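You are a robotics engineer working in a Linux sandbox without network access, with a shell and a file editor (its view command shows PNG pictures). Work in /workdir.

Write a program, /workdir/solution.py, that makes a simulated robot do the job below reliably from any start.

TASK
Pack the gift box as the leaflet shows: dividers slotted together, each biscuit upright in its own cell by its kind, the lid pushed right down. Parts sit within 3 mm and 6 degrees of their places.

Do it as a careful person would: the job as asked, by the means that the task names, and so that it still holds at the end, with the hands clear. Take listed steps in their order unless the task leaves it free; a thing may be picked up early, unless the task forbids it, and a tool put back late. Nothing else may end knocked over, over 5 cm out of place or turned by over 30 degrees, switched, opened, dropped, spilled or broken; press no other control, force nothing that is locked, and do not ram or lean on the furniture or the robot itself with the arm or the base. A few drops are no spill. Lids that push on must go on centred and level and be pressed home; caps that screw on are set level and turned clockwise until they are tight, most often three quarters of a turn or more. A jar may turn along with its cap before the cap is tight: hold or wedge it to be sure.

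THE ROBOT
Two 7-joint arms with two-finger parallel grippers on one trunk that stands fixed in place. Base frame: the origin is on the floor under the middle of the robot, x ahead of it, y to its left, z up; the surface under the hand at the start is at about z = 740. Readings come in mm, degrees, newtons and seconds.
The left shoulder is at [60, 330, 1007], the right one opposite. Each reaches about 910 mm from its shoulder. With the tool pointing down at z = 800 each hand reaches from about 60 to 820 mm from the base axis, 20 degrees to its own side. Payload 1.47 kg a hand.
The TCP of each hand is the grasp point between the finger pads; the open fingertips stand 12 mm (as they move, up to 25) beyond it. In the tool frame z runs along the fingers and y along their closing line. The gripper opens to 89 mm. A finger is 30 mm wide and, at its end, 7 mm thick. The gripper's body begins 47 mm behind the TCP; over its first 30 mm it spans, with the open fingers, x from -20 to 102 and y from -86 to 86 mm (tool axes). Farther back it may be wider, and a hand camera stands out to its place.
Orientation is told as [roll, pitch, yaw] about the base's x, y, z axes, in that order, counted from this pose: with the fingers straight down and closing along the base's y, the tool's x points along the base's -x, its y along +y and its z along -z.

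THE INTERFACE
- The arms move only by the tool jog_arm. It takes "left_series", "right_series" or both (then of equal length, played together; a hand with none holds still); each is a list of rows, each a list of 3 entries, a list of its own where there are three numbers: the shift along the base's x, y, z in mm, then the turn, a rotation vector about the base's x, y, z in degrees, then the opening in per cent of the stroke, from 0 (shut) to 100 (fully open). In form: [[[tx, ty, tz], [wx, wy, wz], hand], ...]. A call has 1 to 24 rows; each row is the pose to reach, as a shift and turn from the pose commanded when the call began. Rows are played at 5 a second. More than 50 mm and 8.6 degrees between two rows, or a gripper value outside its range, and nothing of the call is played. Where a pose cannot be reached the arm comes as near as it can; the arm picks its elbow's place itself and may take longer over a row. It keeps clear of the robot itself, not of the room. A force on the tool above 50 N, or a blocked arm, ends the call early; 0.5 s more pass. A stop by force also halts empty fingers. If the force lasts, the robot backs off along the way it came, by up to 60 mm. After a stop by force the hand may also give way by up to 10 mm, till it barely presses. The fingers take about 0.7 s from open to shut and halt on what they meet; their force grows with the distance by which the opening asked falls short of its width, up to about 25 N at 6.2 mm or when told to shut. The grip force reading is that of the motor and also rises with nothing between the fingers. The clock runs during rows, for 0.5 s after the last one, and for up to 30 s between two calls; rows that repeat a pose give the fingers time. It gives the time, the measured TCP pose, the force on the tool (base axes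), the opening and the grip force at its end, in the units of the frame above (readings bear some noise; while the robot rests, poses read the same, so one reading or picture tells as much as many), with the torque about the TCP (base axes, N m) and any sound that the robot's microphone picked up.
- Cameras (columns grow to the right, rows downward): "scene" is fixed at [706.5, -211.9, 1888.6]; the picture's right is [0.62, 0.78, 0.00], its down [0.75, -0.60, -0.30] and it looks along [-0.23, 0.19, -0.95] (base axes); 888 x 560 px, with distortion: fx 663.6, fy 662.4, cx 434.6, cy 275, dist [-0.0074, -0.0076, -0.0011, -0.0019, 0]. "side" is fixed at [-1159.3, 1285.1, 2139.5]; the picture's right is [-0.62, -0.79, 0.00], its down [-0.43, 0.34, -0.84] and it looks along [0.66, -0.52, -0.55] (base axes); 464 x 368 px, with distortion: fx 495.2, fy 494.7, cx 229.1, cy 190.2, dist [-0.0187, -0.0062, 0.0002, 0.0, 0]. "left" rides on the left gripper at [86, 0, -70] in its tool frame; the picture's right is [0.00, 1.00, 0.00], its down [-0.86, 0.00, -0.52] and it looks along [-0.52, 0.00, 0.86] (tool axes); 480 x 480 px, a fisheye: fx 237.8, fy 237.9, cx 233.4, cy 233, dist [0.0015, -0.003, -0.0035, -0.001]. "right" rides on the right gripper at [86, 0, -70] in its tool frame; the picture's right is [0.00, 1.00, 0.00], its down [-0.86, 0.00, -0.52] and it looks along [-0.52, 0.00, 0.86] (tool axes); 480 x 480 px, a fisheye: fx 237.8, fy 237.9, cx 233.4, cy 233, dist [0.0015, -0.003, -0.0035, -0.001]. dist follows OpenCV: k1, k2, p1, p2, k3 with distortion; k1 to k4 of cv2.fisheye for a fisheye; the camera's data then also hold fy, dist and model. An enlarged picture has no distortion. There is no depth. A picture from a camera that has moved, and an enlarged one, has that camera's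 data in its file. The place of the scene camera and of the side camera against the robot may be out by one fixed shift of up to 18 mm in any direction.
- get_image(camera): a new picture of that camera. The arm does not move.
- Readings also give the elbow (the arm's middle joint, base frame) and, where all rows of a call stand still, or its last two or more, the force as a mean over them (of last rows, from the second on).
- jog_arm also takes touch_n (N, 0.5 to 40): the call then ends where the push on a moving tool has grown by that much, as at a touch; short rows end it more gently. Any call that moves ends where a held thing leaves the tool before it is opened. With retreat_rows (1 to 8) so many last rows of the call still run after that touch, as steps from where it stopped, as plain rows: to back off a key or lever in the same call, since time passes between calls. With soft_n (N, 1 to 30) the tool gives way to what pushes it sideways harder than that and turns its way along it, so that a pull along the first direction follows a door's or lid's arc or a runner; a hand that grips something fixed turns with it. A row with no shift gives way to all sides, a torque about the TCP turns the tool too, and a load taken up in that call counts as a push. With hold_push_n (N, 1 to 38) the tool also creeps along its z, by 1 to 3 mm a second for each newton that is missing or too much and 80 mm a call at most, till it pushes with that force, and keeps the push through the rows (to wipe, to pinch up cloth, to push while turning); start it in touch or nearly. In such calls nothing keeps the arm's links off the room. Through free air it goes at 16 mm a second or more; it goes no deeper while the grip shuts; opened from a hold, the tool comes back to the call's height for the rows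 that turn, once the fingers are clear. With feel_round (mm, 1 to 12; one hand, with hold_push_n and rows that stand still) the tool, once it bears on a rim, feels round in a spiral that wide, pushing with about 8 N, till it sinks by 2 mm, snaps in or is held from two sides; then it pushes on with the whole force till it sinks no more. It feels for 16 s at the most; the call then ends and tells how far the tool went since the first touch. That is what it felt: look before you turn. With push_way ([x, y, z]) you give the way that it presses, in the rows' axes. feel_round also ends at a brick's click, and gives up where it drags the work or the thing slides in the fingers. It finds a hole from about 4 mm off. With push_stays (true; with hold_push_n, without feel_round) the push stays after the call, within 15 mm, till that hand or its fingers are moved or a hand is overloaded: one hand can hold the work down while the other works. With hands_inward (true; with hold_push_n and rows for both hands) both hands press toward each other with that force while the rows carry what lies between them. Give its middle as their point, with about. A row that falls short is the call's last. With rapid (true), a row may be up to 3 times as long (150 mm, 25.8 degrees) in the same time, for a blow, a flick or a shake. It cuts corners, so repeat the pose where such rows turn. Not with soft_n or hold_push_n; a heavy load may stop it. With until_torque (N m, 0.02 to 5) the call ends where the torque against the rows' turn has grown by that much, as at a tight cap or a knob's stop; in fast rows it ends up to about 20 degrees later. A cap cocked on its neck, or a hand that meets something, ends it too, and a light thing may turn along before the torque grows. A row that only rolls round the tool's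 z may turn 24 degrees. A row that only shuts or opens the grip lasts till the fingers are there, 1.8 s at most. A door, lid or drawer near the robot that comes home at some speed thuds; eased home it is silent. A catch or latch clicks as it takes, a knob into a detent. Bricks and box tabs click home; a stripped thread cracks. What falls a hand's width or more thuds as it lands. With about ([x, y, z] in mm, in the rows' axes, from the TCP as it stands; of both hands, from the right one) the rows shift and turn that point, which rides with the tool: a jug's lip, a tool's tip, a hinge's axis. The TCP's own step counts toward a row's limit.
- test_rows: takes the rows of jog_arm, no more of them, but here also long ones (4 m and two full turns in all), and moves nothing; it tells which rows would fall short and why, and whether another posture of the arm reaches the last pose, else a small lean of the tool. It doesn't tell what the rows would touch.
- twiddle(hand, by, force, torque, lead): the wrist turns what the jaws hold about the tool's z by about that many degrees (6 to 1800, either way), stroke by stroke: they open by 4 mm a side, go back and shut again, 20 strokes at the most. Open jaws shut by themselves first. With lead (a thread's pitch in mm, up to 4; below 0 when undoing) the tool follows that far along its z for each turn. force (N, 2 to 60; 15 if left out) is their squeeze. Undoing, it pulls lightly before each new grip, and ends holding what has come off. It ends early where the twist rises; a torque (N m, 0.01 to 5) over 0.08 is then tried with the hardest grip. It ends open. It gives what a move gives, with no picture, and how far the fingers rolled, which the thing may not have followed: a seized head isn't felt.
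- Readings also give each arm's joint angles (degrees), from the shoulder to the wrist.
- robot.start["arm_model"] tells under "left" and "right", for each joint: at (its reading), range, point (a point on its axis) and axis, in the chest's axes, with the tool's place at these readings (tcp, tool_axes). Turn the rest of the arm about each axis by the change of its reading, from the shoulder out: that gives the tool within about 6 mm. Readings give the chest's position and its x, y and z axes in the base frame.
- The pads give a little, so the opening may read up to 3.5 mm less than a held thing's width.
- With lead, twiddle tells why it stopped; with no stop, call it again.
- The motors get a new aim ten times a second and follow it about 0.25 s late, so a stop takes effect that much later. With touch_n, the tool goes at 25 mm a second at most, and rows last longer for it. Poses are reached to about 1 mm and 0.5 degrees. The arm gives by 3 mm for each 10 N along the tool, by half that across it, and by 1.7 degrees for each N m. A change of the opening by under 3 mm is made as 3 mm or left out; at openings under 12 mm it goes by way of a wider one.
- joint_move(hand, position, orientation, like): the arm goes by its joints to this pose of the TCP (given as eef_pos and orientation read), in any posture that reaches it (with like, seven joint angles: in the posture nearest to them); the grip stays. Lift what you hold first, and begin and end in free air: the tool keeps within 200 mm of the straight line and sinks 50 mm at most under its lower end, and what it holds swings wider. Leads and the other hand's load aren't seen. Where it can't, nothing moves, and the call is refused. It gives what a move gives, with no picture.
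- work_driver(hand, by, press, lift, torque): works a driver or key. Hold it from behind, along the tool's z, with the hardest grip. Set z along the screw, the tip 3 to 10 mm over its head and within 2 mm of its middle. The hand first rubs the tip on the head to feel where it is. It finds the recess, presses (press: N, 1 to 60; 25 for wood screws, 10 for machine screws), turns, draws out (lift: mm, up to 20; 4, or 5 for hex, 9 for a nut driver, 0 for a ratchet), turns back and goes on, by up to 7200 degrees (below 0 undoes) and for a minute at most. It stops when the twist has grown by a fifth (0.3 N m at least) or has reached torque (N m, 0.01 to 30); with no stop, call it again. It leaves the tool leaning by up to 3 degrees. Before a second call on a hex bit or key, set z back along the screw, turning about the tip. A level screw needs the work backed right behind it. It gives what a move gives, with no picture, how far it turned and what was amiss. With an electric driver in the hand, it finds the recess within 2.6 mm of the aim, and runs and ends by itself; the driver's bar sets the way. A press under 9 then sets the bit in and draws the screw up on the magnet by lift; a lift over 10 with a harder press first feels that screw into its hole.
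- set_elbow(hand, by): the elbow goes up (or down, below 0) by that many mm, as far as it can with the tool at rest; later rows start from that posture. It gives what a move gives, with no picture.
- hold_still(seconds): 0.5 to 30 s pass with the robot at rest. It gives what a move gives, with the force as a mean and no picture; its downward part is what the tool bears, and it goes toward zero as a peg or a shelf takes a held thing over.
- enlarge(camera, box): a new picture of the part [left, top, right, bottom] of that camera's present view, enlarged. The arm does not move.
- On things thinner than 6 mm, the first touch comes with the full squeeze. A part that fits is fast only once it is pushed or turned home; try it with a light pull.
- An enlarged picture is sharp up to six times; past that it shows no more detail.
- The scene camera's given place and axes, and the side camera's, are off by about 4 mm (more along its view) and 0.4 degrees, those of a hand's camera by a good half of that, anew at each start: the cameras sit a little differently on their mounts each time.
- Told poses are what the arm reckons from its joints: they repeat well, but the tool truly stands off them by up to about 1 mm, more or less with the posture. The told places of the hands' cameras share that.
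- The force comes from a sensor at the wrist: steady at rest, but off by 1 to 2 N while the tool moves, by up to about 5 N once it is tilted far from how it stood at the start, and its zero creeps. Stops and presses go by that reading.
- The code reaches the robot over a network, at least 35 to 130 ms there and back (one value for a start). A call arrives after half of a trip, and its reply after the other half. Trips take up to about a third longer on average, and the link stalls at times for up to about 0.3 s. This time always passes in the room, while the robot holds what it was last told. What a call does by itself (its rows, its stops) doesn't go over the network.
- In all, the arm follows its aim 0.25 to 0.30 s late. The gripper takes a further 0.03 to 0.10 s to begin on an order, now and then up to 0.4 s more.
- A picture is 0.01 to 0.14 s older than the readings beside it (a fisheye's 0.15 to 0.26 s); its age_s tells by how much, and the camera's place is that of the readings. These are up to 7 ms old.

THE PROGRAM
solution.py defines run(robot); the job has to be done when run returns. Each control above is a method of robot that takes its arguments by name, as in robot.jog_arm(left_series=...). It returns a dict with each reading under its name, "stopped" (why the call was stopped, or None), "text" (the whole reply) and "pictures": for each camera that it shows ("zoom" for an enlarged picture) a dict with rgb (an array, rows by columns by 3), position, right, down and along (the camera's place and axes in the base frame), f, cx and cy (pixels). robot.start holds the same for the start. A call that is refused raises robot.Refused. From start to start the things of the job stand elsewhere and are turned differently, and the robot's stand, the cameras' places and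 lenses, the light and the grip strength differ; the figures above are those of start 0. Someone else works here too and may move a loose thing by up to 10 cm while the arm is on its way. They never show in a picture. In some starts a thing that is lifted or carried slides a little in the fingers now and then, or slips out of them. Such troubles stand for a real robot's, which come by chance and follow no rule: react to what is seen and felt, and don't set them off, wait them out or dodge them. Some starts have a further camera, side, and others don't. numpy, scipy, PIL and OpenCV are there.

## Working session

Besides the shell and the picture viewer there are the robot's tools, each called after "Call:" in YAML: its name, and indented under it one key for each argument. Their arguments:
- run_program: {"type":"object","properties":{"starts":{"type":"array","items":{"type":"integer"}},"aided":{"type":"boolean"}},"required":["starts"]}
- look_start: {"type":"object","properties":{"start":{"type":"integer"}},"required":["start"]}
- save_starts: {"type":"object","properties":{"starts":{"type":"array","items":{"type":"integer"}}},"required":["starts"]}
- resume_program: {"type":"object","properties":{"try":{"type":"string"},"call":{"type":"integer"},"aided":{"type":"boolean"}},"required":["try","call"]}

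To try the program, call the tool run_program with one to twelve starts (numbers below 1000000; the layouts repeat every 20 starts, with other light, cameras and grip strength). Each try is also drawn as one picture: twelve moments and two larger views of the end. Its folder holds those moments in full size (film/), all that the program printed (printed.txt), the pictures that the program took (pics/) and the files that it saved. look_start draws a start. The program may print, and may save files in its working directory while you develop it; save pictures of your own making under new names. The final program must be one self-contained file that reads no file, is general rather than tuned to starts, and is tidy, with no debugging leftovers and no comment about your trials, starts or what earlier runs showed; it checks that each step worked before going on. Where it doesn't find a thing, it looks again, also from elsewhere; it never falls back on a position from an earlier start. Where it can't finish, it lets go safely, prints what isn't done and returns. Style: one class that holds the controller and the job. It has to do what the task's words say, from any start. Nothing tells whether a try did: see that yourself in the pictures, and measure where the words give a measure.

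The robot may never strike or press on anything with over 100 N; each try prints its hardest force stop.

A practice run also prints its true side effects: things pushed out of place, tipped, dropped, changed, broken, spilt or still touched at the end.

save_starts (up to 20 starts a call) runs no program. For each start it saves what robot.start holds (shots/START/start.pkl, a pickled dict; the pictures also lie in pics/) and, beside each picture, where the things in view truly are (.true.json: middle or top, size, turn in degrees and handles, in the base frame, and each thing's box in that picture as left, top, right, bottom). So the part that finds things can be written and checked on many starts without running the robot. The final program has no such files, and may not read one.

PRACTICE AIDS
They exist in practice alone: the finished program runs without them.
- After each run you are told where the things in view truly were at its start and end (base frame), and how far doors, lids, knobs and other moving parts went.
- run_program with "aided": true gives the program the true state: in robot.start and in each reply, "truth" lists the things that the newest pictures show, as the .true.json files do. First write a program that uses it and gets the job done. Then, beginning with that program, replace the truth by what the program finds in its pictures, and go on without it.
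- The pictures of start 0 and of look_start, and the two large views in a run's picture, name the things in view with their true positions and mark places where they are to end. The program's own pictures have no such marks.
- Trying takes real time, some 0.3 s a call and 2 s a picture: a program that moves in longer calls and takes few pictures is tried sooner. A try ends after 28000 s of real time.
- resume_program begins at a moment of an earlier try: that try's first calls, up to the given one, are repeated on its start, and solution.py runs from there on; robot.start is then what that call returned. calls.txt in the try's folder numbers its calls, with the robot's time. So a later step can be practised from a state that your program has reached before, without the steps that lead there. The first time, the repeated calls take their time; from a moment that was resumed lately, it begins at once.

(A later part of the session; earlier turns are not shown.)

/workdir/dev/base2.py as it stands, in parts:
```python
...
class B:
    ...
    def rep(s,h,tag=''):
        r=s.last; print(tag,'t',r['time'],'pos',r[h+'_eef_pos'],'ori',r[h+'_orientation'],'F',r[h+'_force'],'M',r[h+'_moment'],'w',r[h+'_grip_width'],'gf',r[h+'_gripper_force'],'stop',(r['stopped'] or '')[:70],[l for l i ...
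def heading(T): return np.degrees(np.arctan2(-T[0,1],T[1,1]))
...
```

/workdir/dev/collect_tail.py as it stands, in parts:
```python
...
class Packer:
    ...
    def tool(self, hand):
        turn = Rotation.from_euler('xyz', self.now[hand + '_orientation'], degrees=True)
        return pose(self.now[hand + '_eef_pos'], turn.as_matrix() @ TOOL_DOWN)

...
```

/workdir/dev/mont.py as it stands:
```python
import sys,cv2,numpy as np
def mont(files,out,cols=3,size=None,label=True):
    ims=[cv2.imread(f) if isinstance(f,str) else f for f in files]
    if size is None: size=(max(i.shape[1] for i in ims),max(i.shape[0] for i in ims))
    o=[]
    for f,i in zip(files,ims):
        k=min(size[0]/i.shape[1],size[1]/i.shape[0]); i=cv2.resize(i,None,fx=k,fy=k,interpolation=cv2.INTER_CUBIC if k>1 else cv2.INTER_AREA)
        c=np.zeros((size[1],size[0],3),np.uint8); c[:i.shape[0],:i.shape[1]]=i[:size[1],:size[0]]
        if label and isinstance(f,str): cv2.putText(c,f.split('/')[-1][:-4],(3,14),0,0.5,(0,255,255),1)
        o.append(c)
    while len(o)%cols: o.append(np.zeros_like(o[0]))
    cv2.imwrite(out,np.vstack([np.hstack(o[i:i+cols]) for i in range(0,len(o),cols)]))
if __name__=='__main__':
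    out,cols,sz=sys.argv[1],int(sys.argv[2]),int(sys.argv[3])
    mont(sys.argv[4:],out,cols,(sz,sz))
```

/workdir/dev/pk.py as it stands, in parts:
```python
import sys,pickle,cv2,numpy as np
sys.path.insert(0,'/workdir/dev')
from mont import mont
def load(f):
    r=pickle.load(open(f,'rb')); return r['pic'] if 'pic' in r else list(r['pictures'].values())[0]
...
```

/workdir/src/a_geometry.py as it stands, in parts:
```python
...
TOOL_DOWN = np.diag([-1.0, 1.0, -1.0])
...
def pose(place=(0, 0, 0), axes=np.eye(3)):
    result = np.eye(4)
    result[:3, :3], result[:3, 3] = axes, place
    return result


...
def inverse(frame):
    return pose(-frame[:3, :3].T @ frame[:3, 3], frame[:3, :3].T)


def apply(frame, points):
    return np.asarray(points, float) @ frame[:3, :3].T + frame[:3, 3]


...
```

Call:
run_program:
  starts: [31,32,33,34,36,37,38,39]
  aided: true

```text
start 31: the program ran to its end; ended at 48 s after 41 calls; force stops 0; side effects: none; picture: runs/012_start31/film.png
truly, at the start (base frame, mm): gift box middle [535.0, 14.0, 761.0], turned -95.0 degrees; long divider middle [286.0, -272.0, 762.0], turned -93.0 degrees; long divider middle [317.0, -273.0, 762.0], turned -93.0 degrees; short divider middle [348.0, -275.0, 762.0], turned -93.0 degrees; short divider middle [379.0, -277.0, 762.0], turned -93.0 degrees; short divider middle [410.0, -278.0, 762.0], turned -93.0 degrees; chocolate sandwich biscuit middle [310.0, 393.0, 766.0], turned -76.0 degrees; vanilla sandwich biscuit middle [351.0, 290.0, 766.0], turned 113.0 degrees; pistachio sandwich biscuit middle [326.0, 192.0, 766.0], turned 134.0 degrees; chocolate sandwich biscuit middle [437.0, 369.0, 766.0], turned -83.0 degrees; vanilla sandwich biscuit middle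 [427.0, 290.0, 766.0], turned -178.0 degrees; pistachio sandwich biscuit middle [427.0, 205.0, 766.0], turned -155.0 degrees; pistachio sandwich biscuit middle [503.0, 205.0, 766.0], turned -132.0 degrees; vanilla sandwich biscuit middle [503.0, 290.0, 766.0], turned -109.0 degrees; chocolate sandwich biscuit middle [503.0, 375.0, 766.0], turned -86.0 degrees; pistachio sandwich biscuit middle [596.0, 169.0, 766.0], turned 3.0 degrees
truly, at the end (base frame, mm): gift box middle [535.0, 14.0, 761.0], turned -95.0 degrees; long divider middle [286.0, -272.0, 762.0], turned -93.0 degrees; long divider middle [317.0, -273.0, 762.0], turned -93.0 degrees; short divider middle [348.0, -275.0, 762.0], turned -93.0 degrees; short divider middle [379.0, -277.0, 762.0], turned -93.0 degrees; short divider middle [410.0, -278.0, 762.0], turned -93.0 degrees; chocolate sandwich biscuit middle [310.0, 393.0, 766.0], turned -76.0 degrees; vanilla sandwich biscuit middle [351.0, 290.0, 766.0], turned 113.0 degrees; pistachio sandwich biscuit middle [326.0, 192.0, 766.0], turned 134.0 degrees; chocolate sandwich biscuit middle [437.0, 369.0, 766.0], turned -83.0 degrees; vanilla sandwich biscuit middle [427.0, 290.0, 766.0], turned -178.0 degrees; pistachio sandwich biscuit middle [427.0, 205.0, 766.0], turned -155.0 degrees; pistachio sandwich biscuit middle [503.0, 205.0, 766.0], turned -132.0 degrees; vanilla sandwich biscuit middle [503.0, 290.0, 766.0], turned -109.0 degrees; chocolate sandwich biscuit middle [503.0, 375.0, 766.0], turned -86.0 degrees; pistachio sandwich biscuit middle [596.0, 169.0, 766.0], turned 3.0 degrees
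jm right 2 [2.1, -27.0, -4.7, 133.8, -2.0, 73.1, -91.4] None
jm left 2 [1.8, -27.0, -4.3, 133.8, -2.1, 73.2, -91.4] None
10
choc [310.0, 393.0, 766.0] 0
vani [427.0, 290.0, 766.0] 0
pist [596.0, 169.0, 766.0] 0

start 32: the program ran to its end; ended at 50 s after 41 calls; force stops 0; side effects: none; picture: runs/012_start32/film.png
truly, at the start (base frame, mm): gift box middle [485.0, 6.0, 761.0], turned -7.0 degrees; long divider middle [290.0, -289.0, 762.0], turned -93.0 degrees; long divider middle [321.0, -290.0, 762.0], turned -93.0 degrees; short divider middle [352.0, -292.0, 762.0], turned -93.0 degrees; short divider middle [383.0, -294.0, 762.0], turned -93.0 degrees; short divider middle [414.0, -295.0, 762.0], turned -93.0 degrees; chocolate sandwich biscuit middle [281.0, 377.0, 761.0], turned 100.0 degrees; vanilla sandwich biscuit middle [348.0, 314.0, 766.0], turned 83.0 degrees; pistachio sandwich biscuit middle [337.0, 179.0, 766.0], turned -44.0 degrees; chocolate sandwich biscuit middle [421.0, 381.0, 766.0], turned 111.0 degrees; vanilla sandwich biscuit middle [427.0, 290.0, 766.0], turned -178.0 degrees; pistachio sandwich biscuit middle [430.0, 164.0, 766.0], turned -80.0 degrees; pistachio sandwich biscuit middle [503.0, 205.0, 766.0], turned -132.0 degrees; vanilla sandwich biscuit middle [503.0, 290.0, 766.0], turned -109.0 degrees; chocolate sandwich biscuit middle [503.0, 375.0, 766.0], turned -86.0 degrees; pistachio sandwich biscuit middle [579.0, 205.0, 766.0], turned -63.0 degrees
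truly, at the end (base frame, mm): gift box middle [485.0, 6.0, 761.0], turned -7.0 degrees; long divider middle [290.0, -289.0, 762.0], turned -93.0 degrees; long divider middle [321.0, -290.0, 762.0], turned -93.0 degrees; short divider middle [352.0, -292.0, 762.0], turned -93.0 degrees; short divider middle [383.0, -294.0, 762.0], turned -93.0 degrees; short divider middle [414.0, -295.0, 762.0], turned -93.0 degrees; chocolate sandwich biscuit middle [281.0, 377.0, 761.0], turned 100.0 degrees; vanilla sandwich biscuit middle [348.0, 314.0, 766.0], turned 83.0 degrees; pistachio sandwich biscuit middle [337.0, 179.0, 766.0], turned -44.0 degrees; chocolate sandwich biscuit middle [421.0, 381.0, 766.0], turned 111.0 degrees; vanilla sandwich biscuit middle [427.0, 290.0, 766.0], turned -178.0 degrees; pistachio sandwich biscuit middle [430.0, 164.0, 766.0], turned -80.0 degrees; pistachio sandwich biscuit middle [503.0, 205.0, 766.0], turned -132.0 degrees; vanilla sandwich biscuit middle [503.0, 290.0, 766.0], turned -109.0 degrees; chocolate sandwich biscuit middle [503.0, 375.0, 766.0], turned -86.0 degrees; pistachio sandwich biscuit middle [579.0, 205.0, 766.0], turned -63.0 degrees
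jm right 2 [2.0, -27.2, -4.6, 133.9, -2.0, 73.1, -91.4] None
jm left 2 [1.5, -27.1, -4.1, 133.9, -1.9, 73.1, -91.3] None
10
choc [281.0, 377.0, 761.0] 23
vani [427.0, 290.0, 766.0] 0
vani [348.0, 314.0, 766.0] 0

start 33: the program ran to its end; ended at 55 s after 41 calls; force stops 0; side effects: none; picture: runs/012_start33/film.png
truly, at the start (base frame, mm): gift box middle [423.0, 53.0, 761.0], turned 168.0 degrees; long divider middle [255.0, -260.0, 762.0], turned -91.0 degrees; long divider middle [286.0, -261.0, 762.0], turned -91.0 degrees; short divider middle [317.0, -261.0, 762.0], turned -91.0 degrees; short divider middle [348.0, -262.0, 762.0], turned -91.0 degrees; short divider middle [379.0, -263.0, 762.0], turned -91.0 degrees; chocolate sandwich biscuit middle [288.0, 407.0, 766.0], turned 89.0 degrees; vanilla sandwich biscuit middle [287.0, 322.0, 766.0], turned 112.0 degrees; pistachio sandwich biscuit middle [263.0, 230.0, 766.0], turned -109.0 degrees; chocolate sandwich biscuit middle [367.0, 427.0, 766.0], turned -129.0 degrees; vanilla sandwich biscuit middle [372.0, 359.0, 766.0], turned 15.0 degrees; pistachio sandwich biscuit middle [362.0, 236.0, 766.0], turned -156.0 degrees; pistachio sandwich biscuit middle [443.0, 224.0, 766.0], turned -49.0 degrees; vanilla sandwich biscuit middle [439.0, 320.0, 766.0], turned -110.0 degrees; chocolate sandwich biscuit middle [440.0, 405.0, 766.0], turned -87.0 degrees; pistachio sandwich biscuit middle [549.0, 213.0, 766.0], turned 90.0 degrees
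truly, at the end (base frame, mm): gift box middle [423.0, 53.0, 761.0], turned 168.0 degrees; long divider middle [255.0, -260.0, 762.0], turned -91.0 degrees; long divider middle [286.0, -261.0, 762.0], turned -91.0 degrees; short divider middle [317.0, -261.0, 762.0], turned -91.0 degrees; short divider middle [348.0, -262.0, 762.0], turned -91.0 degrees; short divider middle [379.0, -263.0, 762.0], turned -91.0 degrees; chocolate sandwich biscuit middle [288.0, 407.0, 766.0], turned 89.0 degrees; vanilla sandwich biscuit middle [287.0, 322.0, 766.0], turned 112.0 degrees; pistachio sandwich biscuit middle [263.0, 230.0, 766.0], turned -109.0 degrees; chocolate sandwich biscuit middle [367.0, 427.0, 766.0], turned -129.0 degrees; vanilla sandwich biscuit middle [372.0, 359.0, 766.0], turned 15.0 degrees; pistachio sandwich biscuit middle [362.0, 236.0, 766.0], turned -156.0 degrees; pistachio sandwich biscuit middle [443.0, 224.0, 766.0], turned -49.0 degrees; vanilla sandwich biscuit middle [439.0, 320.0, 766.0], turned -110.0 degrees; chocolate sandwich biscuit middle [440.0, 405.0, 766.0], turned -87.0 degrees; pistachio sandwich biscuit middle [549.0, 213.0, 766.0], turned 90.0 degrees
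jm right 2 [1.7, -26.9, -4.2, 133.8, -1.9, 73.1, -91.7] None
jm left 6 [2.3, -27.2, -4.6, 133.9, -2.3, 73.0, -91.2] None
10
choc [288.0, 407.0, 766.0] 0
vani [287.0, 322.0, 766.0] 0
choc [440.0, 405.0, 766.0] 0

start 34: the program ran to its end; ended at 48 s after 41 calls; force stops 0; side effects: none; picture: runs/012_start34/film.png
truly, at the start (base frame, mm): gift box middle [553.0, 107.0, 761.0], turned -86.0 degrees; long divider middle [344.0, -215.0, 762.0], turned -87.0 degrees; long divider middle [375.0, -213.0, 762.0], turned -87.0 degrees; short divider middle [406.0, -211.0, 762.0], turned -87.0 degrees; short divider middle [437.0, -210.0, 762.0], turned -87.0 degrees; short divider middle [468.0, -208.0, 762.0], turned -87.0 degrees; chocolate sandwich biscuit middle [377.0, 500.0, 766.0], turned -83.0 degrees; vanilla sandwich biscuit middle [356.0, 411.0, 766.0], turned -17.0 degrees; pistachio sandwich biscuit middle [374.0, 237.0, 762.0], turned 10.0 degrees; chocolate sandwich biscuit middle [445.0, 514.0, 766.0], turned 83.0 degrees; vanilla sandwich biscuit middle [451.0, 376.0, 766.0], turned 103.0 degrees; pistachio sandwich biscuit middle [466.0, 263.0, 766.0], turned -22.0 degrees; pistachio sandwich biscuit middle [537.0, 308.0, 766.0], turned -130.0 degrees; vanilla sandwich biscuit middle [535.0, 393.0, 766.0], turned -107.0 degrees; chocolate sandwich biscuit middle [532.0, 477.0, 766.0], turned -84.0 degrees; pistachio sandwich biscuit middle [639.0, 289.0, 766.0], turned 164.0 degrees
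truly, at the end (base frame, mm): gift box middle [553.0, 107.0, 761.0], turned -86.0 degrees; long divider middle [344.0, -215.0, 762.0], turned -87.0 degrees; long divider middle [375.0, -213.0, 762.0], turned -87.0 degrees; short divider middle [406.0, -211.0, 762.0], turned -87.0 degrees; short divider middle [437.0, -210.0, 762.0], turned -87.0 degrees; short divider middle [468.0, -208.0, 762.0], turned -87.0 degrees; chocolate sandwich biscuit middle [377.0, 500.0, 766.0], turned -83.0 degrees; vanilla sandwich biscuit middle [356.0, 411.0, 766.0], turned -17.0 degrees; pistachio sandwich biscuit middle [374.0, 237.0, 762.0], turned 10.0 degrees; chocolate sandwich biscuit middle [445.0, 514.0, 766.0], turned 83.0 degrees; vanilla sandwich biscuit middle [451.0, 376.0, 766.0], turned 103.0 degrees; pistachio sandwich biscuit middle [466.0, 263.0, 766.0], turned -22.0 degrees; pistachio sandwich biscuit middle [537.0, 308.0, 766.0], turned -130.0 degrees; vanilla sandwich biscuit middle [535.0, 393.0, 766.0], turned -107.0 degrees; chocolate sandwich biscuit middle [532.0, 477.0, 766.0], turned -84.0 degrees; pistachio sandwich biscuit middle [639.0, 289.0, 766.0], turned 164.0 degrees
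jm right 2 [1.8, -27.1, -4.4, 133.9, -1.9, 73.1, -91.6] None
jm left 2 [1.9, -26.8, -4.4, 133.7, -2.1, 73.2, -91.2] None
10
pist [374.0, 237.0, 762.0] 27
choc [377.0, 500.0, 766.0] 0
choc [445.0, 514.0, 766.0] 0

start 36: the program ran to its end; ended at 51 s after 41 calls; force stops 0; side effects: none; picture: runs/012_start36/film.png
truly, at the start (base frame, mm): gift box middle [538.0, 48.0, 761.0], turned 163.0 degrees; long divider middle [355.0, -240.0, 762.0], turned -90.0 degrees; long divider middle [386.0, -240.0, 762.0], turned -90.0 degrees; short divider middle [417.0, -240.0, 762.0], turned -90.0 degrees; short divider middle [448.0, -240.0, 762.0], turned -90.0 degrees; short divider middle [479.0, -240.0, 762.0], turned -90.0 degrees; chocolate sandwich biscuit middle [373.0, 479.0, 766.0], turned -87.0 degrees; vanilla sandwich biscuit middle [371.0, 303.0, 766.0], turned 156.0 degrees; pistachio sandwich biscuit middle [402.0, 213.0, 766.0], turned -119.0 degrees; chocolate sandwich biscuit middle [466.0, 445.0, 766.0], turned -31.0 degrees; vanilla sandwich biscuit middle [477.0, 340.0, 766.0], turned -178.0 degrees; pistachio sandwich biscuit middle [477.0, 255.0, 766.0], turned -155.0 degrees; pistachio sandwich biscuit middle [569.0, 222.0, 766.0], turned 124.0 degrees; vanilla sandwich biscuit middle [553.0, 340.0, 766.0], turned -109.0 degrees; chocolate sandwich biscuit middle [581.0, 460.0, 766.0], turned -32.0 degrees; pistachio sandwich biscuit middle [649.0, 219.0, 766.0], turned 99.0 degrees
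truly, at the end (base frame, mm): gift box middle [538.0, 48.0, 761.0], turned 163.0 degrees; long divider middle [355.0, -240.0, 762.0], turned -90.0 degrees; long divider middle [386.0, -240.0, 762.0], turned -90.0 degrees; short divider middle [417.0, -240.0, 762.0], turned -90.0 degrees; short divider middle [448.0, -240.0, 762.0], turned -90.0 degrees; short divider middle [479.0, -240.0, 762.0], turned -90.0 degrees; chocolate sandwich biscuit middle [373.0, 479.0, 766.0], turned -87.0 degrees; vanilla sandwich biscuit middle [371.0, 303.0, 766.0], turned 156.0 degrees; pistachio sandwich biscuit middle [402.0, 213.0, 766.0], turned -119.0 degrees; chocolate sandwich biscuit middle [466.0, 445.0, 766.0], turned -31.0 degrees; vanilla sandwich biscuit middle [477.0, 340.0, 766.0], turned -178.0 degrees; pistachio sandwich biscuit middle [477.0, 255.0, 766.0], turned -155.0 degrees; pistachio sandwich biscuit middle [569.0, 222.0, 766.0], turned 124.0 degrees; vanilla sandwich biscuit middle [553.0, 340.0, 766.0], turned -109.0 degrees; chocolate sandwich biscuit middle [581.0, 460.0, 766.0], turned -32.0 degrees; pistachio sandwich biscuit middle [649.0, 219.0, 766.0], turned 99.0 degrees
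jm right 2 [2.1, -27.0, -4.5, 133.8, -2.1, 73.1, -91.3] None
jm left 2 [1.7, -27.0, -4.2, 133.8, -2.0, 73.1, -91.3] None
10
vani [477.0, 340.0, 766.0] 0
pist [569.0, 222.0, 766.0] 0
choc [373.0, 479.0, 766.0] 0

start 37: the program ran to its end; ended at 49 s after 41 calls; force stops 0; side effects: none; picture: runs/012_start37/film.png
truly, at the start (base frame, mm): gift box middle [485.0, -59.0, 761.0], turned -168.0 degrees; long divider middle [297.0, -358.0, 762.0], turned -85.0 degrees; long divider middle [328.0, -356.0, 762.0], turned -85.0 degrees; short divider middle [359.0, -353.0, 762.0], turned -85.0 degrees; short divider middle [390.0, -351.0, 762.0], turned -85.0 degrees; short divider middle [421.0, -348.0, 762.0], turned -85.0 degrees; chocolate sandwich biscuit middle [351.0, 320.0, 766.0], turned 89.0 degrees; vanilla sandwich biscuit middle [349.0, 235.0, 766.0], turned 112.0 degrees; pistachio sandwich biscuit middle [352.0, 83.0, 762.0], turned -14.0 degrees; chocolate sandwich biscuit middle [401.0, 386.0, 762.0], turned -107.0 degrees; vanilla sandwich biscuit middle [425.0, 233.0, 766.0], turned -179.0 degrees; pistachio sandwich biscuit middle [424.0, 148.0, 766.0], turned -156.0 degrees; pistachio sandwich biscuit middle [504.0, 109.0, 766.0], turned 44.0 degrees; vanilla sandwich biscuit middle [498.0, 277.0, 766.0], turned 22.0 degrees; chocolate sandwich biscuit middle [511.0, 363.0, 766.0], turned 102.0 degrees; pistachio sandwich biscuit middle [579.0, 105.0, 766.0], turned -36.0 degrees
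truly, at the end (base frame, mm): gift box middle [485.0, -59.0, 761.0], turned -168.0 degrees; long divider middle [297.0, -358.0, 762.0], turned -85.0 degrees; long divider middle [328.0, -356.0, 762.0], turned -85.0 degrees; short divider middle [359.0, -353.0, 762.0], turned -85.0 degrees; short divider middle [390.0, -351.0, 762.0], turned -85.0 degrees; short divider middle [421.0, -348.0, 762.0], turned -85.0 degrees; chocolate sandwich biscuit middle [351.0, 320.0, 766.0], turned 89.0 degrees; vanilla sandwich biscuit middle [349.0, 235.0, 766.0], turned 112.0 degrees; pistachio sandwich biscuit middle [352.0, 83.0, 762.0], turned -14.0 degrees; chocolate sandwich biscuit middle [401.0, 386.0, 762.0], turned -107.0 degrees; vanilla sandwich biscuit middle [425.0, 233.0, 766.0], turned -179.0 degrees; pistachio sandwich biscuit middle [377.0, 179.0, 766.0], turned -162.0 degrees; pistachio sandwich biscuit middle [504.0, 109.0, 766.0], turned 44.0 degrees; vanilla sandwich biscuit middle [498.0, 277.0, 766.0], turned 22.0 degrees; chocolate sandwich biscuit middle [511.0, 363.0, 766.0], turned 102.0 degrees; pistachio sandwich biscuit middle [579.0, 105.0, 766.0], turned -36.0 degrees
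jm right 2 [1.7, -26.9, -4.1, 133.7, -2.1, 73.3, -91.3] None
jm left 2 [2.0, -26.9, -4.6, 133.7, -1.9, 73.3, -91.6] None
10
pist [352.0, 83.0, 762.0] 29
choc [401.0, 386.0, 762.0] 27
vani [349.0, 235.0, 766.0] 0

start 38: the program ran to its end; ended at 50 s after 41 calls; force stops 0; side effects: none; picture: runs/012_start38/film.png
truly, at the start (base frame, mm): gift box middle [477.0, -34.0, 761.0], turned -92.0 degrees; long divider middle [347.0, -303.0, 762.0], turned -95.0 degrees; long divider middle [378.0, -306.0, 762.0], turned -95.0 degrees; short divider middle [409.0, -308.0, 762.0], turned -95.0 degrees; short divider middle [439.0, -311.0, 762.0], turned -95.0 degrees; short divider middle [470.0, -313.0, 762.0], turned -95.0 degrees; chocolate sandwich biscuit middle [379.0, 419.0, 766.0], turned 135.0 degrees; vanilla sandwich biscuit middle [386.0, 304.0, 766.0], turned 14.0 degrees; pistachio sandwich biscuit middle [366.0, 152.0, 766.0], turned 40.0 degrees; chocolate sandwich biscuit middle [455.0, 349.0, 766.0], turned 16.0 degrees; vanilla sandwich biscuit middle [464.0, 288.0, 766.0], turned -180.0 degrees; pistachio sandwich biscuit middle [461.0, 203.0, 766.0], turned -157.0 degrees; pistachio sandwich biscuit middle [537.0, 200.0, 766.0], turned -134.0 degrees; vanilla sandwich biscuit middle [540.0, 285.0, 766.0], turned -111.0 degrees; chocolate sandwich biscuit middle [527.0, 404.0, 766.0], turned 4.0 degrees; pistachio sandwich biscuit middle [613.0, 198.0, 766.0], turned -65.0 degrees
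truly, at the end (base frame, mm): gift box middle [477.0, -34.0, 761.0], turned -92.0 degrees; long divider middle [347.0, -303.0, 762.0], turned -95.0 degrees; long divider middle [378.0, -306.0, 762.0], turned -95.0 degrees; short divider middle [409.0, -308.0, 762.0], turned -95.0 degrees; short divider middle [439.0, -311.0, 762.0], turned -95.0 degrees; short divider middle [470.0, -313.0, 762.0], turned -95.0 degrees; chocolate sandwich biscuit middle [379.0, 419.0, 766.0], turned 135.0 degrees; vanilla sandwich biscuit middle [386.0, 304.0, 766.0], turned 14.0 degrees; pistachio sandwich biscuit middle [366.0, 152.0, 766.0], turned 40.0 degrees; chocolate sandwich biscuit middle [455.0, 349.0, 766.0], turned 16.0 degrees; vanilla sandwich biscuit middle [464.0, 288.0, 766.0], turned -180.0 degrees; pistachio sandwich biscuit middle [461.0, 203.0, 766.0], turned -157.0 degrees; pistachio sandwich biscuit middle [537.0, 200.0, 766.0], turned -134.0 degrees; vanilla sandwich biscuit middle [540.0, 285.0, 766.0], turned -111.0 degrees; chocolate sandwich biscuit middle [527.0, 404.0, 766.0], turned 4.0 degrees; pistachio sandwich biscuit middle [613.0, 198.0, 766.0], turned -65.0 degrees
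jm right 2 [1.8, -26.9, -4.3, 133.7, -2.1, 73.2, -91.3] None
jm left 2 [1.5, -27.0, -4.1, 133.8, -1.7, 73.1, -91.8] None
10
pist [537.0, 200.0, 766.0] 0
pist [366.0, 152.0, 766.0] 0
pist [461.0, 203.0, 766.0] 0

start 39: the program ran to its end; ended at 52 s after 41 calls; force stops 0; side effects: none; picture: runs/012_start39/film.png
truly, at the start (base frame, mm): gift box middle [506.0, 102.0, 761.0], turned -167.0 degrees; long divider middle [299.0, -240.0, 762.0], turned -89.0 degrees; long divider middle [330.0, -239.0, 762.0], turned -89.0 degrees; short divider middle [361.0, -239.0, 762.0], turned -89.0 degrees; short divider middle [392.0, -238.0, 762.0], turned -89.0 degrees; short divider middle [423.0, -238.0, 762.0], turned -89.0 degrees; chocolate sandwich biscuit middle [318.0, 482.0, 766.0], turned 58.0 degrees; vanilla sandwich biscuit middle [351.0, 390.0, 766.0], turned 113.0 degrees; pistachio sandwich biscuit middle [347.0, 237.0, 762.0], turned 173.0 degrees; chocolate sandwich biscuit middle [418.0, 520.0, 766.0], turned 173.0 degrees; vanilla sandwich biscuit middle [427.0, 390.0, 766.0], turned -178.0 degrees; pistachio sandwich biscuit middle [415.0, 290.0, 766.0], turned -18.0 degrees; pistachio sandwich biscuit middle [503.0, 305.0, 766.0], turned -132.0 degrees; vanilla sandwich biscuit middle [503.0, 390.0, 766.0], turned -109.0 degrees; chocolate sandwich biscuit middle [503.0, 475.0, 766.0], turned -86.0 degrees; pistachio sandwich biscuit middle [595.0, 289.0, 766.0], turned 69.0 degrees
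truly, at the end (base frame, mm): gift box middle [506.0, 102.0, 761.0], turned -167.0 degrees; long divider middle [299.0, -240.0, 762.0], turned -89.0 degrees; long divider middle [330.0, -239.0, 762.0], turned -89.0 degrees; short divider middle [361.0, -239.0, 762.0], turned -89.0 degrees; short divider middle [392.0, -238.0, 762.0], turned -89.0 degrees; short divider middle [423.0, -238.0, 762.0], turned -89.0 degrees; chocolate sandwich biscuit middle [318.0, 482.0, 766.0], turned 58.0 degrees; vanilla sandwich biscuit middle [351.0, 390.0, 766.0], turned 113.0 degrees; pistachio sandwich biscuit middle [347.0, 237.0, 762.0], turned 173.0 degrees; chocolate sandwich biscuit middle [418.0, 520.0, 766.0], turned 173.0 degrees; vanilla sandwich biscuit middle [427.0, 390.0, 766.0], turned -178.0 degrees; pistachio sandwich biscuit middle [415.0, 290.0, 766.0], turned -18.0 degrees; pistachio sandwich biscuit middle [503.0, 305.0, 766.0], turned -132.0 degrees; vanilla sandwich biscuit middle [503.0, 390.0, 766.0], turned -109.0 degrees; chocolate sandwich biscuit middle [503.0, 475.0, 766.0], turned -86.0 degrees; pistachio sandwich biscuit middle [595.0, 289.0, 766.0], turned 69.0 degrees
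jm right 3 [1.8, -27.0, -4.1, 133.9, -1.9, 73.0, -91.2] None
jm left 5 [0.6, -27.2, -3.3, 134.0, -1.6, 73.0, -91.7] None
10
pist [347.0, 237.0, 762.0] 24
vani [427.0, 390.0, 766.0] 0
vani [351.0, 390.0, 766.0] 0
```

```bash
cd /workdir && cat > src/b_pictures.py <<'E'


# ---------------------------------------------------------------- pictures

def fingertip(opening):
    """How far the fingertips stand beyond the TCP."""
    return np.interp(opening, [0, 22, 42, 53, 67, 89], [24.4, 25.1, 23.8, 22.4, 19.4, 12.2])


def make_view(picture, tool, opening, mount):
    """A hand camera's picture with its geometry; mount corrects the camera's told pose."""
    axes = Rotation.from_matrix(np.column_stack([picture['right'], picture['down'], picture['along']]))
    told = pose(picture['position'], axes.as_matrix())
    view = SimpleNamespace(told=told, camera=told @ mount, tool=tool, opening=opening,
                           rgb=cv2.GaussianBlur(picture['rgb'].astype(np.float32), (0, 0), 0.6),
                           focal=np.array([picture['f'], picture['fy']]),
                           centre=np.array([picture['cx'], picture['cy']]), lens=picture['dist'])
    view.eye = view.camera[:3, 3]
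    free = np.zeros(view.rgb.shape[:2], np.uint8)
    cv2.circle(free, tuple(np.int32(view.centre)), 250, 1, -1)
    tip, half = fingertip(opening), opening / 2
    parts = [[(x, y, z) for x, z in ((21, -45), (60, -70)) for y in (-55, -30, 0, 30, 55)]]
    for side in (1, -1):
        for lower, upper in ((tip, tip - 38), (tip - 36, -47)):
            wide = (8, 13) if lower == tip else (22, max(22, 58 - half))
            parts.append([(x, side * (half + y), z) for x in (-16, 16)
                          for z, out in zip((lower, upper), wide) for y in (0, out)])
    for part in parts:
        cv2.fillConvexPoly(free, cv2.convexHull(np.int32(project(view, apply(tool, part)))), 0)
    view.free = free.astype(np.float32)
    return view


def lens_factor(view, angle):
    return np.polyval([*view.lens[::-1], 1], angle ** 2)


def project(view, points):
    local = apply(inverse(view.camera), points)
    radius = np.linalg.norm(local[..., :2], axis=-1) + 1e-9
    angle = np.arctan2(radius, local[..., 2])
    return local[..., :2] * (angle * lens_factor(view, angle) / radius)[..., None] * view.focal + view.centre


def sight(view, pixels):
    """The unit rays through these pixels, in the base frame."""
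    flat = (pixels - view.centre) / view.focal
    angle = bent = np.linalg.norm(flat, axis=-1) + 1e-12
    for _ in range(4):
        angle = bent / lens_factor(view, angle)
    local = np.concatenate([flat * (np.sin(angle) / bent)[..., None], np.cos(angle)[..., None]], -1)
    return local @ view.camera[:3, :3].T


def sample(image, pixels):
    pixels = np.asarray(pixels, np.float32)
    values = cv2.remap(image, pixels.reshape(-1, pixels.shape[-2], 2), None, cv2.INTER_LINEAR)
    return values.reshape(pixels.shape[:-1] + image.shape[2:])


def colours(rgb):
    """Brightness, warmth (blue to red) and tint (green to magenta), all as logarithms.

    Shade and the light's colour move the first two, but hardly the tint."""
    red, green, blue = np.moveaxis(np.log(rgb + 6), -1, 0)
    return np.stack([(red + green + blue) / 3, red - blue, red + blue - 2 * green], -1)


def plan(view, height, middle, reach, grain):
    """The picture laid out on a level plane: its points, their colours and which are seen."""
    steps = np.arange(-reach, reach + grain / 2, grain)
    x, y = np.meshgrid(middle[0] + steps, middle[1] + steps)
    points = np.dstack([x, y, np.full_like(x, height)])
    pixels = project(view, points)
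    return points, colours(sample(view.rgb, pixels)), sample(view.free, pixels) > 0.99
E
cat > dev/lab.py <<'E'
import glob,pickle,sys,time
sys.path.insert(0,'/workdir/dev')
from mont import mont
for f in sorted(glob.glob('/workdir/src/[a-f]_*.py')): exec(compile(open(f).read(),f,'exec'),globals())
np.set_printoptions(suppress=True,precision=2,linewidth=220)
def rundir(s): return sorted(glob.glob(f'/workdir/runs/*_start{s}'))[-1]
def loadv(f,mount=np.eye(4)):
    d=pickle.load(open(f if f.endswith('.pkl') else f+'.pkl','rb')); h=d['hand']; n=d['now']
    T=pose(n[h+'_eef_pos'],Rotation.from_euler('xyz',n[h+'_orientation'],degrees=True).as_matrix()@TOOL_DOWN)
    v=make_view(d['pic'],T,n[h+'_grip_width'],d.get('mount',mount)); v.truth=d.get('truth'); v.hand=h; v.now=n
    return v
def coll(s,name): return loadv(glob.glob(f'/workdir/runs/01[012]_start{s}')[0]+'/'+name)
def bgr(v,g=0.8): return np.clip(255*(v.rgb[:,:,::-1]/255.)**g,0,255).astype(np.uint8).copy()
def show(ims,cols,size=None): mont(ims,'/workdir/v/m.png',cols,size)
def dots(im,uv,col,k=1,r=1):
    for p in np.reshape(uv,(-1,2)): cv2.circle(im,(int((p[0]+.5)*k*16-8),int((p[1]+.5)*k*16-8)),int(r*16),col,-1,cv2.LINE_AA,4)
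def label(im,t): cv2.putText(im,str(t),(3,13),0,0.45,(0,255,255),1); return im
E
python3 - <<'E'
import sys; sys.path.insert(0,'/workdir/dev')
from lab import *
V=[coll(26,'L1'),coll(26,'B0a'),coll(26,'R1')]
for n in (3,):
    V.append(make_view(pickle.load(open(f'runs/009_start0/h{n}.pkl','rb'))['pictures']['left'],pose(pickle.load(open(f'runs/009_start0/T{n}.pkl','rb'))['left_eef_pos'],Rotation.from_euler('xyz',pickle.load(open(f'runs/009_start0/T{n}.pkl','rb'))['left_orientation'],degrees=True).as_matrix()@TOOL_DOWN),38,np.eye(4)))
ims=[]
for v in V:
    im=bgr(v,0.6); c,_=cv2.findContours((v.free>0).astype(np.uint8),cv2.RETR_LIST,cv2.CHAIN_APPROX_NONE); cv2.drawContours(im,c,-1,(0,0,255),1); ims.append(im)
show(ims,2,(600,600))
E
```

```text
(no output)
```

View /workdir/v/m.png

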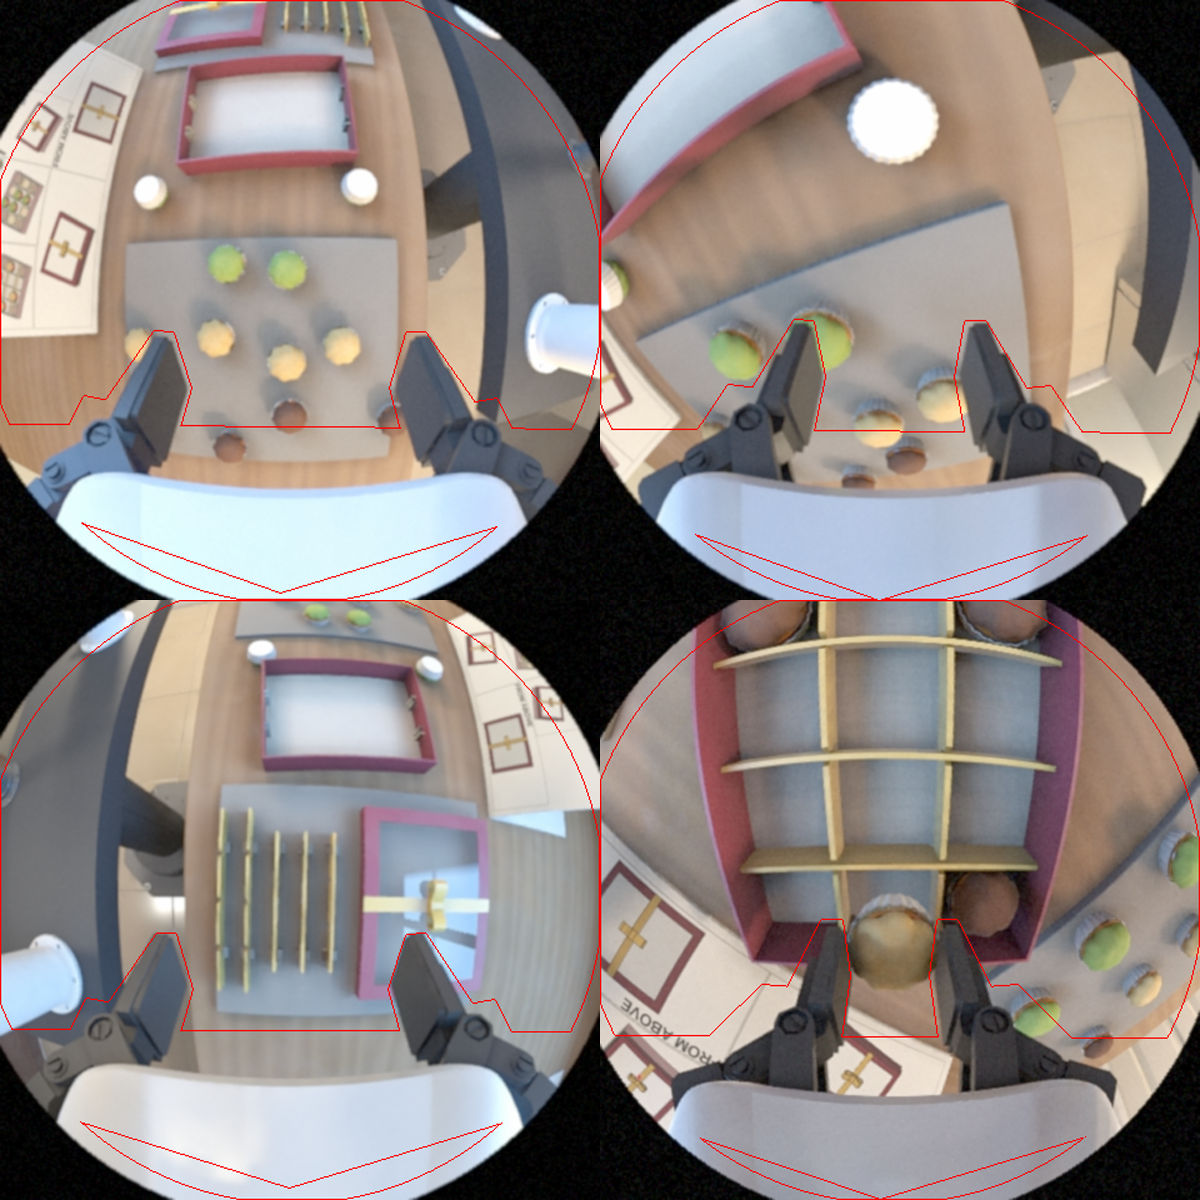

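```bash
cd /workdir && python3 - <<'E'
import re
s=open('src/b_pictures.py').read()
s=s.replace("""    tip, half = fingertip(opening), opening / 2
    parts = [[(x, y, z) for x, z in ((21, -45), (60, -70)) for y in (-55, -30, 0, 30, 55)]]
    for side in (1, -1):
        for lower, upper in ((tip, tip - 38), (tip - 36, -47)):
            wide = (8, 13) if lower == tip else (22, max(22, 58 - half))
            parts.append([(x, side * (half + y), z) for x in (-16, 16)
                          for z, out in zip((lower, upper), wide) for y in (0, out)])
    for part in parts:
        cv2.fillConvexPoly(free, cv2.convexHull(np.int32(project(view, apply(tool, part)))), 0)
""","""    free[int(view.centre[1]) + 130:] = 0
    tip, half = fingertip(opening), opening / 2
    for side in (1, -1):
        for part in (((tip, 8), (tip - 38, 13)), ((tip - 36, 22), (-47, max(22, 58 - half)))):
            corners = [(x, side * (half + y), z) for x in (-15, 16) for z, thick in part for y in (0, thick)]
            cv2.fillConvexPoly(free, cv2.convexHull(np.int32(project(view, apply(tool, corners)) + 0.5)), 0)
""")
s=s.replace("angle = np.arctan2(radius, local[..., 2])","angle = np.minimum(np.arctan2(radius, local[..., 2]), 1.35)")
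open('src/b_pictures.py','w').write(s)
E
python3 - <<'E'
import sys; sys.path.insert(0,'/workdir/dev')
from lab import *
ims=[]
cols={'choc':(0,0,255),'vani':(0,220,255),'pist':(0,255,0),'tray':(200,200,200),'table':(255,120,0),'div':(255,0,255)}
A=np.zeros((500,600,3),np.uint8); Bm=A.copy()
def put(c,k):
    for b,w,t in c.reshape(-1,3):
        cv2.circle(A,(int(150+w*220),int(220-t*150)),1,cols[k],-1); cv2.circle(Bm,(int(150+w*220),int(500-(b-2.5)*160)),1,cols[k],-1)
rng=np.random.default_rng(0)
for s in range(20,40):
  for n in('L1','B1b','B2a'):
    v=coll(s,n)
    for t in v.truth:
        if 'bisc' in t['name'] and t['tilt']<5:
            P=np.array(t['centre'])+np.c_[rng.uniform(-12,12,(4,2)),np.full(4,8)]; uv=project(v,P)
            ok=sample(v.free,uv)>.99
            if ok.all(): put(colours(sample(v.rgb,uv)),t['name'][:4])
    if n=='L1':
        P=np.c_[rng.uniform(280,650,60),rng.uniform(120,560,60),np.full(60,745)]; uv=project(v,P); ok=sample(v.free,uv)>.99
        C=np.array([t['centre'] for t in v.truth if 'bisc' in t['name']]); ok&=np.linalg.norm(P[:,None,:2]-C[None,:,:2],axis=2).min(1)>32
        put(colours(sample(v.rgb,uv))[ok],'tray')
        p,c,seen=plan(v,765,(480,280),290,2); ims.append(label(np.clip(sample(v.rgb,project(v,p))[:,:,::-1]*(0.4+0.6*seen[...,None])*1.2,0,255).astype(np.uint8),s))
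for im in(A,Bm):
    for w in(-.5,0,.5,1,1.5): cv2.line(im,(int(150+w*220),0),(int(150+w*220),500),(70,70,70)); cv2.putText(im,str(w),(int(150+w*220),12),0,.4,(255,255,255))
for t in(-1.5,-1,-.5,0,.5,1): cv2.line(A,(0,int(220-t*150)),(600,int(220-t*150)),(70,70,70)); cv2.putText(A,str(t),(0,int(220-t*150)),0,.4,(255,255,255))
for b in(3,4,5): cv2.putText(Bm,str(b),(0,int(500-(b-2.5)*160)),0,.4,(255,255,255))
show(ims,5); m=cv2.imread('v/m.png'); top=np.zeros((500,m.shape[1],3),np.uint8); top[:,:1200]=np.hstack([A,Bm]); cv2.imwrite('v/m.png',np.vstack([top,m]))
E
```

```text
(no output)
```

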